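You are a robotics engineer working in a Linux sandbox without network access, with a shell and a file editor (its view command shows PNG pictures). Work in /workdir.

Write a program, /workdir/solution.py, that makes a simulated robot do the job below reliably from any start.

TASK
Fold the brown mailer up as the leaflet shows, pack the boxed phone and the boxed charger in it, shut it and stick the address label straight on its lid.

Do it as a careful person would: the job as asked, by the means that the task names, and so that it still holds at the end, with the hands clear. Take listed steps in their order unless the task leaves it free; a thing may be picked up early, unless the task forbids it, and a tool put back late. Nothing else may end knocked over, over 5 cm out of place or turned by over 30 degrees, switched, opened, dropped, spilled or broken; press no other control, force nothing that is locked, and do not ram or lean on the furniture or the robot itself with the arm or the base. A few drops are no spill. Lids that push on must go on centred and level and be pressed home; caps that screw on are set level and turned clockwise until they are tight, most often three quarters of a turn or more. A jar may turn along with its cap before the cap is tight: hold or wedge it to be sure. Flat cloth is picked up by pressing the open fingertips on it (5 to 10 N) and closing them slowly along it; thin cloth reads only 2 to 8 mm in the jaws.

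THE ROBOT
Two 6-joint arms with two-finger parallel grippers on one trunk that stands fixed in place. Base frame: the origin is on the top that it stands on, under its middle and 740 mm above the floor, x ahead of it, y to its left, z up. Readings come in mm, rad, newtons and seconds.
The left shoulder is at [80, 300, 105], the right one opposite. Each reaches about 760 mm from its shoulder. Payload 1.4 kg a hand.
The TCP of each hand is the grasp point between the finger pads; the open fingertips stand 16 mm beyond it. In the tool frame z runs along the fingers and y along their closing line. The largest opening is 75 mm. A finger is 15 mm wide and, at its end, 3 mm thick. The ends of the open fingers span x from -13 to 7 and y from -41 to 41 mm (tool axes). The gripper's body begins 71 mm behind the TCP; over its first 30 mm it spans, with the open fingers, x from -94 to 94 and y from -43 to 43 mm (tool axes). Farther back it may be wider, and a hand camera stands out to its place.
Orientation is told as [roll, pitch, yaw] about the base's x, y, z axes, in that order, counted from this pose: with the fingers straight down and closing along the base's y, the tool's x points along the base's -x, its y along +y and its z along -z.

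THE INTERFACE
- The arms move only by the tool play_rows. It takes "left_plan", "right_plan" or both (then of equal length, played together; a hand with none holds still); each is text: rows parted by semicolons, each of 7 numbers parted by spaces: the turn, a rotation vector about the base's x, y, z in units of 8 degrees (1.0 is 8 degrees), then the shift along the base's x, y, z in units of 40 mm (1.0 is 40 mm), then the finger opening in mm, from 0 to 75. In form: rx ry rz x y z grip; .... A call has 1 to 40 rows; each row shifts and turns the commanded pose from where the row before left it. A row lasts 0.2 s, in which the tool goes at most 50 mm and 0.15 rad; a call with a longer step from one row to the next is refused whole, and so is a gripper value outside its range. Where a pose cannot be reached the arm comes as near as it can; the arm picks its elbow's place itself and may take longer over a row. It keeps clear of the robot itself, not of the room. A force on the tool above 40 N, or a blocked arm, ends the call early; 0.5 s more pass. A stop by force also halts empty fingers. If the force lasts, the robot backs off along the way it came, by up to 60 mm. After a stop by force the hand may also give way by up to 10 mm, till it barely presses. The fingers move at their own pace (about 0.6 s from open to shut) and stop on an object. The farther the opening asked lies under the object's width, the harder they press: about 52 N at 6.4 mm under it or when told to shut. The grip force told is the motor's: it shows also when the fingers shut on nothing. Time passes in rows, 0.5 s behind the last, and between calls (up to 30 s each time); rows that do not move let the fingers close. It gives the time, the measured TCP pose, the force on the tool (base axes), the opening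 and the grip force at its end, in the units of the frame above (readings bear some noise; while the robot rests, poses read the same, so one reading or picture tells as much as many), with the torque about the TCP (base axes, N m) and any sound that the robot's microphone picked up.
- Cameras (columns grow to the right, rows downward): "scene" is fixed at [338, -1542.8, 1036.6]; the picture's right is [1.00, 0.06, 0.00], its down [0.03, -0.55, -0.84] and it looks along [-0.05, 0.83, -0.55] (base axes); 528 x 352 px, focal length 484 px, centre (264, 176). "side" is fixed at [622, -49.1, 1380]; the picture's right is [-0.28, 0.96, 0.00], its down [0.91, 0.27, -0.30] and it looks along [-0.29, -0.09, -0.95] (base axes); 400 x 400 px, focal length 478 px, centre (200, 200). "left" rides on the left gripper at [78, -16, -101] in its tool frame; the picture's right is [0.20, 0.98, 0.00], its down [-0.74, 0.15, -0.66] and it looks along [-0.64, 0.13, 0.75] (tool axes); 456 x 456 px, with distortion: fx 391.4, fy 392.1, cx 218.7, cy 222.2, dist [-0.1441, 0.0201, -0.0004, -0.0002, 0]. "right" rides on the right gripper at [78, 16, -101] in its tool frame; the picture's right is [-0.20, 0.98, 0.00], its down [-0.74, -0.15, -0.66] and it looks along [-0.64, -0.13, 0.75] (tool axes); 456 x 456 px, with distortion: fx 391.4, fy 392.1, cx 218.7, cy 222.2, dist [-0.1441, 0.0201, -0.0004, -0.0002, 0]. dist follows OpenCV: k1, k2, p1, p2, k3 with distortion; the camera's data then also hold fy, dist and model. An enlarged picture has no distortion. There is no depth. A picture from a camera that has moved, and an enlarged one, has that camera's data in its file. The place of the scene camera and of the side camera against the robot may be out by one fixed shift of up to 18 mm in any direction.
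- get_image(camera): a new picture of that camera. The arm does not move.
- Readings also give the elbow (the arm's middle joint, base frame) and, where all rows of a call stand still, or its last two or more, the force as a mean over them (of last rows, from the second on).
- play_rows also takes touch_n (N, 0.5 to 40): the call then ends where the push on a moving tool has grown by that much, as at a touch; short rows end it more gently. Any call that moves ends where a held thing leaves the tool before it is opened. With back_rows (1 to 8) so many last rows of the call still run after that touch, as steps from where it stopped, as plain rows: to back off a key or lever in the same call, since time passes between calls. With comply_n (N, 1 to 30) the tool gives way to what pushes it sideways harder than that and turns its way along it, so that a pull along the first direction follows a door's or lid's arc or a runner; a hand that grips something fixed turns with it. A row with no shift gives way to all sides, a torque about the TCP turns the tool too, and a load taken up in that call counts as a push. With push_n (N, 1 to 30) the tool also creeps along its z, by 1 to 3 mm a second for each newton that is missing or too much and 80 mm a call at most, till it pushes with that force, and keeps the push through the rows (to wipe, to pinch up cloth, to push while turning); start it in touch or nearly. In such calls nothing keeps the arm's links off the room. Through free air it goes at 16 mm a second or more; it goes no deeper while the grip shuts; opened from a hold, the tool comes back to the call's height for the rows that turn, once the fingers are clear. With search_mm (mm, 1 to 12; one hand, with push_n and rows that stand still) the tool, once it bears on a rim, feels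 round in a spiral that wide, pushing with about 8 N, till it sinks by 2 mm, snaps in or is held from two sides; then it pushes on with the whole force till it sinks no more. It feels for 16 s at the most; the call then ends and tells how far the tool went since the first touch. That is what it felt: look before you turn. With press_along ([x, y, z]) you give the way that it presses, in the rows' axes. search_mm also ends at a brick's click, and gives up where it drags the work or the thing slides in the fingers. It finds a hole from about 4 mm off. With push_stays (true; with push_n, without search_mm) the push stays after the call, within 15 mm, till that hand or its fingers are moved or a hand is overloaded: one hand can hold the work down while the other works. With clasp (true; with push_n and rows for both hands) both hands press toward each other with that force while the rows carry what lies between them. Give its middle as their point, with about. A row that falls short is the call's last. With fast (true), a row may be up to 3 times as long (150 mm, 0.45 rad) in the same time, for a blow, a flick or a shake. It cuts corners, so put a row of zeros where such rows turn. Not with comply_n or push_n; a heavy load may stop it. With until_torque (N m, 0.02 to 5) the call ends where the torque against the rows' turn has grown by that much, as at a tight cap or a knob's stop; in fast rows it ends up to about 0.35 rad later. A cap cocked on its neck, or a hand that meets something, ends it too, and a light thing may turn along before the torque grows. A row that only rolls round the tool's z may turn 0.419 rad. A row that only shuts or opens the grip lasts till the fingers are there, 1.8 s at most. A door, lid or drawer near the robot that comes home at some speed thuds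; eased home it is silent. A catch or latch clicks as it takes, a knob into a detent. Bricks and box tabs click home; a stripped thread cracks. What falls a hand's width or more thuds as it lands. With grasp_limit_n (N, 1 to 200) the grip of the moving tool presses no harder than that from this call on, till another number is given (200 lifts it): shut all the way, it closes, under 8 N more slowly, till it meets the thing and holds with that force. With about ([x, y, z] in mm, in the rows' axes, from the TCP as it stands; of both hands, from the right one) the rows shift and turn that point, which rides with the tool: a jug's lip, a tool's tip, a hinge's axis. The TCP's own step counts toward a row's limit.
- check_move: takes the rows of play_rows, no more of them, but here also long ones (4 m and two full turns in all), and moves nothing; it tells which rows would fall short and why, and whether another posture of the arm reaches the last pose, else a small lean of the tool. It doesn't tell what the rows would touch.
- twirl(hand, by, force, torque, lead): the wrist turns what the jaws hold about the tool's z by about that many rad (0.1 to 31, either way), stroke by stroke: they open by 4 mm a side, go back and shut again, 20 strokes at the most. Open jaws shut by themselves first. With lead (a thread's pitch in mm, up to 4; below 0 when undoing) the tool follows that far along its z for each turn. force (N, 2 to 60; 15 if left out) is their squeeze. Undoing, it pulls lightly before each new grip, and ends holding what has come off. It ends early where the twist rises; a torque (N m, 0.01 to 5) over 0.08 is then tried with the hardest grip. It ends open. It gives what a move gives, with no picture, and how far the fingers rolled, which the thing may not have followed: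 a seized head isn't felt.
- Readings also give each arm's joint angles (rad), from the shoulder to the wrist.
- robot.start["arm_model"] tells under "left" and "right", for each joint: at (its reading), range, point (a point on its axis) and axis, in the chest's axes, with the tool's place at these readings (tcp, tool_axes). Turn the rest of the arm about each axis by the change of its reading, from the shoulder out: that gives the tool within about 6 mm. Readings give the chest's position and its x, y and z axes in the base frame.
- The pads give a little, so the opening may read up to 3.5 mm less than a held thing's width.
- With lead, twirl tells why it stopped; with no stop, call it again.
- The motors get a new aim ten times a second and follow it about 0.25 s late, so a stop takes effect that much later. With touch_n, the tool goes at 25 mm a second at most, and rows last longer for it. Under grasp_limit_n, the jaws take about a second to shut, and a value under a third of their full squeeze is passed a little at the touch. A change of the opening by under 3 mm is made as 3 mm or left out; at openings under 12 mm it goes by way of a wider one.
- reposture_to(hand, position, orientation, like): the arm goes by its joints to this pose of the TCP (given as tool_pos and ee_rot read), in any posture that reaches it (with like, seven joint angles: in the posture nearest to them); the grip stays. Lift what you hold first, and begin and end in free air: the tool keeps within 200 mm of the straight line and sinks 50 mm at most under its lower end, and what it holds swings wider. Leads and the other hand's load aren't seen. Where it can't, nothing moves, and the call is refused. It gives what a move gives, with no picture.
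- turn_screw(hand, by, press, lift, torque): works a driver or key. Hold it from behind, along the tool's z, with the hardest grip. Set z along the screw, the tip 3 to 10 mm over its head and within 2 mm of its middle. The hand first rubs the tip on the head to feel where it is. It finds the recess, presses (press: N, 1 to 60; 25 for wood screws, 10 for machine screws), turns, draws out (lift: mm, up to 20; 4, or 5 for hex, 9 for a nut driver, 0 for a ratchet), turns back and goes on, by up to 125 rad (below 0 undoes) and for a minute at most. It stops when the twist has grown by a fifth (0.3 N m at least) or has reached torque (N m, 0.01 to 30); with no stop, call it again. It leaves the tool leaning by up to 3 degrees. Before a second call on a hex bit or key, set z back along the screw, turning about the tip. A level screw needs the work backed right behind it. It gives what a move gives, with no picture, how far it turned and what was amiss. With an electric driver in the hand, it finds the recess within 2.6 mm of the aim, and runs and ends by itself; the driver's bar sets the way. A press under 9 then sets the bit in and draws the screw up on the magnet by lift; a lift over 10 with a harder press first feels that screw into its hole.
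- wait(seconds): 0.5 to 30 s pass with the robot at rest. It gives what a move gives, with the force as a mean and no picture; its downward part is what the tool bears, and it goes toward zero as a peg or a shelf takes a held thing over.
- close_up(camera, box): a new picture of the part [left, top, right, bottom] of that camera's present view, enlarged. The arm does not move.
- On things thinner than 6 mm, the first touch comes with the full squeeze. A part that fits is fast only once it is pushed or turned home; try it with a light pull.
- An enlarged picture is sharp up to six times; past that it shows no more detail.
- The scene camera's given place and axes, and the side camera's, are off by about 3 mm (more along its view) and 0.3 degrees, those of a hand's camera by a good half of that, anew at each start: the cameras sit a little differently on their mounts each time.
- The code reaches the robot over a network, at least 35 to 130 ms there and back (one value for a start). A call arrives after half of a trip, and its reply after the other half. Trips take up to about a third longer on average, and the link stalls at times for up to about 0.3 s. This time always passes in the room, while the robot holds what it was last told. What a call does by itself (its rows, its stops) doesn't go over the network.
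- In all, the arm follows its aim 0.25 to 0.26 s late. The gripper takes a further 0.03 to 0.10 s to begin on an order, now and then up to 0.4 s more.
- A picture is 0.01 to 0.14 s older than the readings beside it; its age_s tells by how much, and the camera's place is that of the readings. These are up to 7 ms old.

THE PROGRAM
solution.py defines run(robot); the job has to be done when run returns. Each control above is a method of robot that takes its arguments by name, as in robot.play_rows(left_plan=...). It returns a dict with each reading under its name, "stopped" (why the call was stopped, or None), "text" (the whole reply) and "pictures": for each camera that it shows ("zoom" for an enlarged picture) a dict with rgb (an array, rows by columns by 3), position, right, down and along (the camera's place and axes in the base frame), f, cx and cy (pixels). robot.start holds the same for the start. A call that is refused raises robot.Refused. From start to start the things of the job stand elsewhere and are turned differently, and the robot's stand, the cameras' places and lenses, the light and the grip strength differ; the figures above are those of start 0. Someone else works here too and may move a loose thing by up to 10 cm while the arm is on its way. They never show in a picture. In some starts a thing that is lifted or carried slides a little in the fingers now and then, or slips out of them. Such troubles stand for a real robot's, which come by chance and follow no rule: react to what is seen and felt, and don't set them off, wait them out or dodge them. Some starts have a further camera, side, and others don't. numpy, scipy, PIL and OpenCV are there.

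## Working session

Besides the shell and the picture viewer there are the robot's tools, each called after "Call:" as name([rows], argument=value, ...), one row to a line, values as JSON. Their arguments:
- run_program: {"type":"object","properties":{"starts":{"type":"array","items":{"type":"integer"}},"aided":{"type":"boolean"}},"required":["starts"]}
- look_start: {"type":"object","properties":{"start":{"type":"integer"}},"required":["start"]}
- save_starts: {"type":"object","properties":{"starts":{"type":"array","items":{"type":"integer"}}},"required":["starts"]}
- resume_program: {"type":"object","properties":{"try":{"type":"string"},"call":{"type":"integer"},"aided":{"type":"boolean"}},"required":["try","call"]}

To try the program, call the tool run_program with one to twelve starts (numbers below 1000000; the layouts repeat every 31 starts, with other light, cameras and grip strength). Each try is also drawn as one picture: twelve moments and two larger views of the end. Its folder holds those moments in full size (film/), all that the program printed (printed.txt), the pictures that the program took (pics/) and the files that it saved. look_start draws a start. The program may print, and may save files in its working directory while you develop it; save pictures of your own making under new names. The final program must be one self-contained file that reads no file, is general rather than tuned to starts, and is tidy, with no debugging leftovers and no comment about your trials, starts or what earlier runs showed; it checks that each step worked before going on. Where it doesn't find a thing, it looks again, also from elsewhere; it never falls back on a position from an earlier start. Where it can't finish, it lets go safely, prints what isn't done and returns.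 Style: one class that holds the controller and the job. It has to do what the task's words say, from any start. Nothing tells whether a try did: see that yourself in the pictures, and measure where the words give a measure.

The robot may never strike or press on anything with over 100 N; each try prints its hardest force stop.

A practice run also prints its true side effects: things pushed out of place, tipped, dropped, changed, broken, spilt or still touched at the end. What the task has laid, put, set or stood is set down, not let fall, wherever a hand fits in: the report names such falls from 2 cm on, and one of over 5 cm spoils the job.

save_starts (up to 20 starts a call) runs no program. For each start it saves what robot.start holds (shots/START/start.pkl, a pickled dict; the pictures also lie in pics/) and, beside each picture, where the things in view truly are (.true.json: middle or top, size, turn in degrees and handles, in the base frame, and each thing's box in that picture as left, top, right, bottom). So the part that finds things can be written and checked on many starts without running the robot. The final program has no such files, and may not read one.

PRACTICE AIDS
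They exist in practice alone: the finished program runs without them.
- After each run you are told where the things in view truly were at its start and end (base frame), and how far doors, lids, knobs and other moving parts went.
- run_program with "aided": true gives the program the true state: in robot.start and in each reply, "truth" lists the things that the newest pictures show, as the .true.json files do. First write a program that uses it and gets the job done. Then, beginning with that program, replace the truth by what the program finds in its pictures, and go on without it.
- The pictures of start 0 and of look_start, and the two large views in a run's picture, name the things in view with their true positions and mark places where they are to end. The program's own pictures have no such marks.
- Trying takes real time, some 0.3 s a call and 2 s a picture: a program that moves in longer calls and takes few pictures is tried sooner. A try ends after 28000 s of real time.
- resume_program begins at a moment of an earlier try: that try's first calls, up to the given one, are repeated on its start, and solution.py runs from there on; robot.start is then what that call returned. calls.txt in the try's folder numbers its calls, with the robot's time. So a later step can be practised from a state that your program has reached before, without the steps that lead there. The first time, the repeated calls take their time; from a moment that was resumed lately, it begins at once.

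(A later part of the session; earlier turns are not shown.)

```bash
cd /workdir && cat src/b_arm.py src/c_plan.py
```

```text
class MailerJob:
    """The controller of both arms, what they see, and the job."""

    def __init__(self, robot):
        self.robot = robot
        self.reading = robot.start
        self.arms = {hand: self.arm_geometry(robot.start['arm_model'][hand]) for hand in HANDS}
        self.joint_offset = {hand: vec(0, -1.3, -0.4, -0.4, 0, 0) for hand in HANDS}
        self.grip = {hand: float(np.clip(robot.start[hand + '_gripper_width'], 0, 75)) for hand in HANDS}
        self.aim, self.sent = {}, {}
        self.anchor(*HANDS)
        self.box = np.eye(4)
        self.folds = {name: 0.0 for name in PANELS if name != 'floor'}
        self.edge = None
        self.things = {}
        self.random = np.random.default_rng(0)

    # ---------------------------------------------------------------- kinematics

    def arm_geometry(self, model):
        """The arm's axes and links in the posture nearest to the model's that points the tool straight down."""
        chest = vec(*self.reading['chest position'])
        arm = {'at': np.array(model['at'])[JOINTS], 'range': np.array(model['range'])[JOINTS],
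               'point': np.array(model['point'])[JOINTS] + chest,
               'axis': np.array([unit(model['axis'][j]) for j in JOINTS]),
               'tool': pose(nearest_axes(np.array(model['tool_axes']).T), model['tcp'] + chest)}
        home = vec(0, *arm['at'][1:3], np.pi - arm['at'][1:3].sum(), np.pi / 2, 0)
        links = self.links(arm, home)
        point = np.array([apply(link, p) for link, p in zip(links, arm['point'])])
        axis = np.array([link[:3, :3] @ a for link, a in zip(links, arm['axis'])])
        tool = links[-1] @ arm['tool']
        wrist = vec(point[5, 0], point[5, 1], point[4, 2])
        plane = [complex(p[0] - point[0, 0], p[2]) for p in (point[1], point[2], point[3], wrist)]
        return dict(arm, at=home, point=point, axis=axis, tool=tool, plane=plane, wrist=apply(inverse(tool), wrist))

    @staticmethod
    def links(arm, joints):
        motion, links = np.eye(4), []
        for axis, point, angle in zip(arm['axis'], arm['point'], np.degrees(joints - arm['at'])):
            motion = motion @ turn(axis * angle, point)
            links.append(motion)
        return links

    def forward(self, hand, joints):
        arm = self.arms[hand]
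        return self.links(arm, joints)[-1] @ arm['tool']

    def solve(self, hand, target):
        """The joint angles of a pose, and by how many degrees they stay within their ranges."""
        arm = self.arms[hand]
        wrist = apply(target, arm['wrist']) - vec(*arm['point'][0, :2], 0)
        heading = bearing(wrist)
        m = rotation([0, 0, -heading]) @ target[:3, :3] @ TOOL_DOWN
        pitch = np.arctan2(m[0, 2], m[2, 2])
        swing = -np.arcsin(np.clip(m[1, 2], -1, 1))
        spin = np.arctan2(m[1, 0], m[1, 1])
        shoulder, elbow, knuckle, centre = arm['plane']
        upper, fore = elbow - shoulder, knuckle - elbow
        span = complex(norm(wrist[:2]), wrist[2]) + (knuckle - centre) * np.exp(-1j * pitch) - shoulder
        cosine = (abs(span) ** 2 - abs(upper) ** 2 - abs(fore) ** 2) / (2 * abs(upper) * abs(fore))
        bend = np.angle(fore / upper) + np.arccos(np.clip(cosine, -1, 1))
        lift = -np.angle(span / (upper + fore * np.exp(-1j * bend)))
        sense = np.sign([arm['axis'][0, 2], 1, 1, 1, arm['axis'][4, 0], arm['axis'][5, 2]])
        joints = arm['at'] + sense * vec(np.radians(heading), lift, bend, pitch - lift - bend, swing, spin)
        room = np.degrees(min((joints - arm['range'][:, 0]).min(), (arm['range'][:, 1] - joints).min()))
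        return joints, min(room, 100 * (0.95 - cosine))

    def sag(self, hand, joints):
        """How far the arm's own weight bends each joint beyond its reading."""
        arm = self.arms[hand]
        links, point = self.links(arm, joints), arm['point']
        middles = ((point[1] + point[2]) / 2, (point[2] + point[3]) / 2 + [40, 0, 0], point[4],
                   point[5] + [0, 0, 20], point[5] + [-5, 0, -50])
        middles = np.array([apply(link, middle) for link, middle in zip(links[1:], middles)])
        weights = 9.81e-3 * vec(1.3, 0.9, 0.45, 0.35, 0.7)
        torque = np.zeros(6)
        for j in range(1, 6):
            axis = links[j][:3, :3] @ arm['axis'][j]
            lever = weights[j - 1:] @ (middles[j - 1:] - apply(links[j], point[j]))
            torque[j] = axis[1] * lever[0] - axis[0] * lever[1]
        return SAG_PER_NM * torque

    def joint_error(self, hand, joints):
        return np.radians(self.joint_offset[hand] + self.sag(hand, joints))

    # ---------------------------------------------------------------- readings

    def joints(self, hand):
        return np.array(self.reading[hand + '_joint angles'])[JOINTS]

    def read_pose(self, hand):
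        roll, pitch, yaw = np.degrees(self.reading[hand + '_ee_rot'])
        axes = rotation([0, 0, yaw]) @ rotation([0, pitch, 0]) @ rotation([roll, 0, 0]) @ TOOL_DOWN
        return pose(axes, self.reading[hand + '_tool_pos'])

    def tool(self, hand):
        """Where the TCP truly is: its reading, corrected for the joints' offsets and sag."""
        joints = self.joints(hand)
        true = self.forward(hand, joints + self.joint_error(hand, joints))
        return true @ inverse(self.forward(hand, joints)) @ self.read_pose(hand)

    def tip(self, hand):
        return apply(self.tool(hand), TIP)

    def force(self, hand):
        return np.array(self.reading.get(hand + '_mean force', self.reading[hand + '_wrist_force']))

    def opening(self, hand):
        return self.reading[hand + '_gripper_width']

    # ---------------------------------------------------------------- motion

    def anchor(self, *hands):
        """Count the next rows from where the hands have got to."""
        for hand in hands:
            self.aim[hand], self.sent[hand] = self.tool(hand), self.read_pose(hand)

    def command(self, hand, target):
        """The pose to ask for so that the TCP truly gets to the target."""
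        joints, _ = self.solve(hand, target)
        asked = self.forward(hand, joints - self.joint_error(hand, joints))
        return asked @ inverse(self.forward(hand, joints)) @ target

    def play(self, hand, path, grip=None, step=25.0, rest=0, **options):
        """Take a hand through its poses, with one opening or one for each. Returns whether all rows ran."""
        path = list(path) or [self.aim[hand]]
        grips = np.broadcast_to(self.grip[hand] if grip is None else grip, len(path))
        rows = [(self.aim[hand], self.grip[hand] if np.ndim(grip) else grips[0])]
        for target, opening in zip(path, grips):
            last, was = rows[-1]
            count = max(norm((target - last)[:3, 3]) / step, norm(rotation_vector(target @ inverse(last))) / min(7, step))
            count = max(1, int(np.ceil(count - 1e-6)))
            rows += [(between(last, target, part), was + part * (opening - was))
                     for part in np.arange(1, count + 1) / count]
        rows = rows[1:] + rows[-1:] * rest
        for first in range(0, len(rows), 40):
            plan = ';'.join(self.row(hand, *row) for row in rows[first:first + 40])
            self.take(self.robot.play_rows(**{hand + '_plan': plan}, **options))
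            if self.reading['stopped'] or 'out of reach' in self.reading['text']:
                self.anchor(hand)
                return False
        return True

    def row(self, hand, target, opening):
        last = self.sent[hand]
        if not np.allclose(target, self.aim[hand], atol=1e-6):
            self.sent[hand] = self.command(hand, target)
        self.aim[hand], self.grip[hand] = target, opening
        numbers = [*rotation_vector(self.sent[hand] @ inverse(last)) / 8, *(self.sent[hand] - last)[:3, 3] / 40]
        return ' '.join(f'{number:.5f}' for number in numbers) + f' {opening:.1f}'

    def take(self, reply):
        self.reading = reply

    def move(self, hand, *path, grip=None, **options):
        return self.play(hand, path, grip, **options)

    def nudge(self, hand, offset, **options):
        return self.move(hand, shift(offset) @ self.aim[hand], **options)

    def strain(self, hand, goal, most=30.0, within=3.0, tries=3, **options):
        """Lead the command ahead of a loaded tool, by `most` mm at the most, until its tip is at the goal."""
        for _ in range(tries):
            miss = apply(goal, TIP) - self.tip(hand)
            if norm(miss) < within:
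                return True
            lead = apply(self.aim[hand], TIP) - apply(goal, TIP) + miss
            if not self.move(hand, shift(lead * most / max(most, norm(lead))) @ goal, step=6, **options):
                return False
        return norm(apply(goal, TIP) - self.tip(hand)) < within

    def press(self, hand, force, along=(0, 0, -1)):
        """Bear on what lies just below the fingers, and keep bearing on it."""
        return self.move(hand, rest=9, push_n=force, press_along=list(along), push_stays=True)

    # ---------------------------------------------------------------- keeping clear

    def balls(self, hand, target, joints, opening):
        """The hand and its arm as balls; the first four are the ends of the fingers."""
        finger = FINGER + [0, opening / 2, 0, 0]
        fingers = np.stack([finger, finger * [1, -1, 1, 1]], 1).reshape(-1, 4)
        balls = np.vstack([fingers, PALM, vec(*HAND_CAMERA) * [1, 1 if hand == 'right' else -1, 1, 1]])
        balls[:, :3] = apply(target, balls[:, :3])
        arm = self.arms[hand]
        lift, bend, pitch = np.exp(-1j * np.cumsum((joints - arm['at'])[1:4]))
        shoulder, elbow, knuckle, wrist = arm['plane']
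        upper, fore = (elbow - shoulder) * lift, (knuckle - elbow) * bend
        spots = np.r_[shoulder + upper * np.linspace(0.4, 1, 4), shoulder + upper + fore * np.linspace(0.2, 1, 5),
                      shoulder + upper + fore + (wrist - knuckle + vec(0, 62)) * pitch]
        heading = joints[0] * arm['axis'][0, 2]
        links = np.c_[arm['point'][0, :2] + np.outer(spots.real, [np.cos(heading), np.sin(heading)]), spots.imag,
                      np.full(len(spots), 40.0)]
        return np.vstack([balls, links])

    def balls_now(self, hand):
        return self.balls(hand, self.tool(hand), self.joints(hand), self.opening(hand))

    def surroundings(self, box=None, folds=None, skip=()):
        """The table, the robot's pole, the things on the table and the mailer's panels, as blocks."""
        box, folds = self.box if box is None else box, {**self.folds, **(folds or {})}
        world = np.eye(4)
        blocks = [block(world, (-500, -1500, -60), (self.edge, 1500, 0)), block(world, (-50, -50, 0), (50, 50, 900)),
                  block(world, (-500, -1500, 0), (-60, 1500, 500)), block(world, (-500, 620, 0), (1500, 900, 900))]
        blocks += [block(frame, size * [-0.5, -0.5, 0], size * [0.5, 0.5, 1])
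                   for name, (frame, size) in self.things.items() if name not in skip]
        for name, (*_, outline) in PANELS.items():
            if name not in skip:
                low, high = np.min(outline, 0), np.max(outline, 0)
                high[0] -= 25 * (name[0] == 'wing')
                blocks.append(block(box @ panel_pose(name, folds), (*low, 0), (*high, CARD)))
        return np.array([frame for frame, _ in blocks]), np.array([half for _, half in blocks])

    def clearances(self, hand, target, joints, blocks, opening, other):
        """How far each ball of an arm is from the blocks, and how far the arm is from the other one."""
        balls = self.balls(hand, target, joints, opening)
        if other is None:
            return gaps(balls, blocks), np.inf
        apart = np.linalg.norm(balls[:, None, :3] - other[:, :3], axis=2) - balls[:, 3:] - other[:, 3]
        return gaps(balls, blocks), min(apart[22:, 22:].min() - 22, apart.min())

    def trouble(self, hand, target, blocks, opening=0.0, other=None, margin=6.0):
        """Zero where the arm reaches a pose with room to spare, and the greater the less it does."""
        joints, room = self.solve(hand, target)
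        gap, apart = self.clearances(hand, target, joints, blocks, opening, other)
        return max(0.0, 4 - room) ** 2 + (np.maximum(0, margin - gap[4:]) ** 2).sum() / 4 + max(0.0, 8 - apart) ** 2 / 8

    def reach(self, hand, place, axes, give, blocks, point=TIP, also=(), **limits):
        """The pose that puts a point of the tool at a place, turned from the wished axes no more than it must be.

        `give` holds the turns about the tool's axes that count as little; `also` are shifts to be reached as well.
        Returns the pose, its trouble, and how far it departs from the wish.
        """
        give = np.asarray(give, float)

        def posed(change):
            return tip_pose(axes @ rotation(change), place, point)

        def trouble(change):
            target = posed(change)
            return sum(self.trouble(hand, shift(offset) @ target, blocks, **limits) for offset in [(0, 0, 0), *also])

        def departure(change):
            return ((change / np.maximum(give, 1e-6)) ** 2).sum()

        change, _ = descend(lambda change: trouble(change) + departure(change), np.minimum(give, 20))
        return posed(change), trouble(change), departure(change)

    def route(self, hand, first, last, blocks, other, opening):
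        """Poses through free air from one pose to another, along which every joint turns evenly; None if none."""
        weight, limits = np.degrees(vec(7, 7, 6, 4, 3.5, 2)), self.arms[hand]['range']
        ends = [np.clip(self.solve(hand, end)[0], *limits.T) for end in (first, last)]

        def steps(a, b, size):
            count = int(norm((b - a) * weight) / size) + 1
            return [a + (b - a) * (i + 1) / count for i in range(count)]

        def clearance(joints):
            gap, apart = self.clearances(hand, self.forward(hand, joints), joints, blocks, opening, other)
            return min(gap.min(), apart + 8)

        def free(a, b, margin):
            between_them = steps(a, b, 18)
            return all(clearance(q) >= min(margin, *(gap - 2 + 0.1 * norm((q - end) * weight)
                                                     for gap, end in zip(end_gaps, ends)))
                       for q in between_them[::-4] + between_them)

        def sample():
            raised = shift(*self.random.normal(0, 60, 2), self.random.uniform(0, 220)) @ between(
                first, last, np.clip(self.random.uniform(-0.3, 1.3), 0, 1))
            spread = self.random.normal(0, self.random.choice([0.1, 0.3, 0.6]), 6)
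            return np.clip(self.solve(hand, raised)[0] + spread, limits[:, 0] + 0.07, limits[:, 1] - 0.07)

        def search(margin, tries):
            if free(*ends, margin):
                return ends
            trees = [[[end]] for end in ends]
            for _ in range(tries):
                joints, reached = sample(), []
                for tree in trees:
                    way = min(tree, key=lambda way: norm((way[-1] - joints) * weight))
                    for stop in (joints, steps(way[-1], joints, 120)[0]):
                        if free(way[-1], stop, margin):
                            tree.append(way + [stop])
                            reached += [tree[-1]] * (stop is joints)
                            break
                if len(reached) == 2:
                    return shorten(reached[0] + reached[1][-2::-1], margin)
            return None

        def shorten(way, margin):
            for _ in range(3):
                way = way[:1] + [q for a, b in zip(way, way[1:]) for q in steps(a, b, 90)]
                short, k = way[:1], 0
                while k < len(way) - 1:
                    k = next(n for n in range(len(way) - 1, k, -1) if n == k + 1 or free(way[k], way[n], margin))
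                    short.append(way[k])
                way = short[::-1]
            return way[::-1]

        end_gaps = [clearance(end) for end in ends]
        way = search(24, 150) or search(12, 300) or search(4, 400)
        return way and [self.forward(hand, q) for a, b in zip(way, way[1:]) for q in steps(a, b, 42)][:-1] + [last]

    def travel(self, hand, goal, grip=None, skip=()):
        """Move a hand through free air and make up for what the arm falls short."""
        self.anchor(hand)
        opening = self.grip[hand] if grip is None else grip
        path = self.route(hand, self.aim[hand], goal, self.surroundings(skip=skip), self.balls_now(OTHER[hand]), opening)
        done = bool(path) and self.move(hand, *path, grip=grip, step=45)
        self.anchor(hand)
        if done and norm(self.tip(hand) - apply(goal, TIP)) > 2.5:
            done = self.move(hand, goal)
        return done
```

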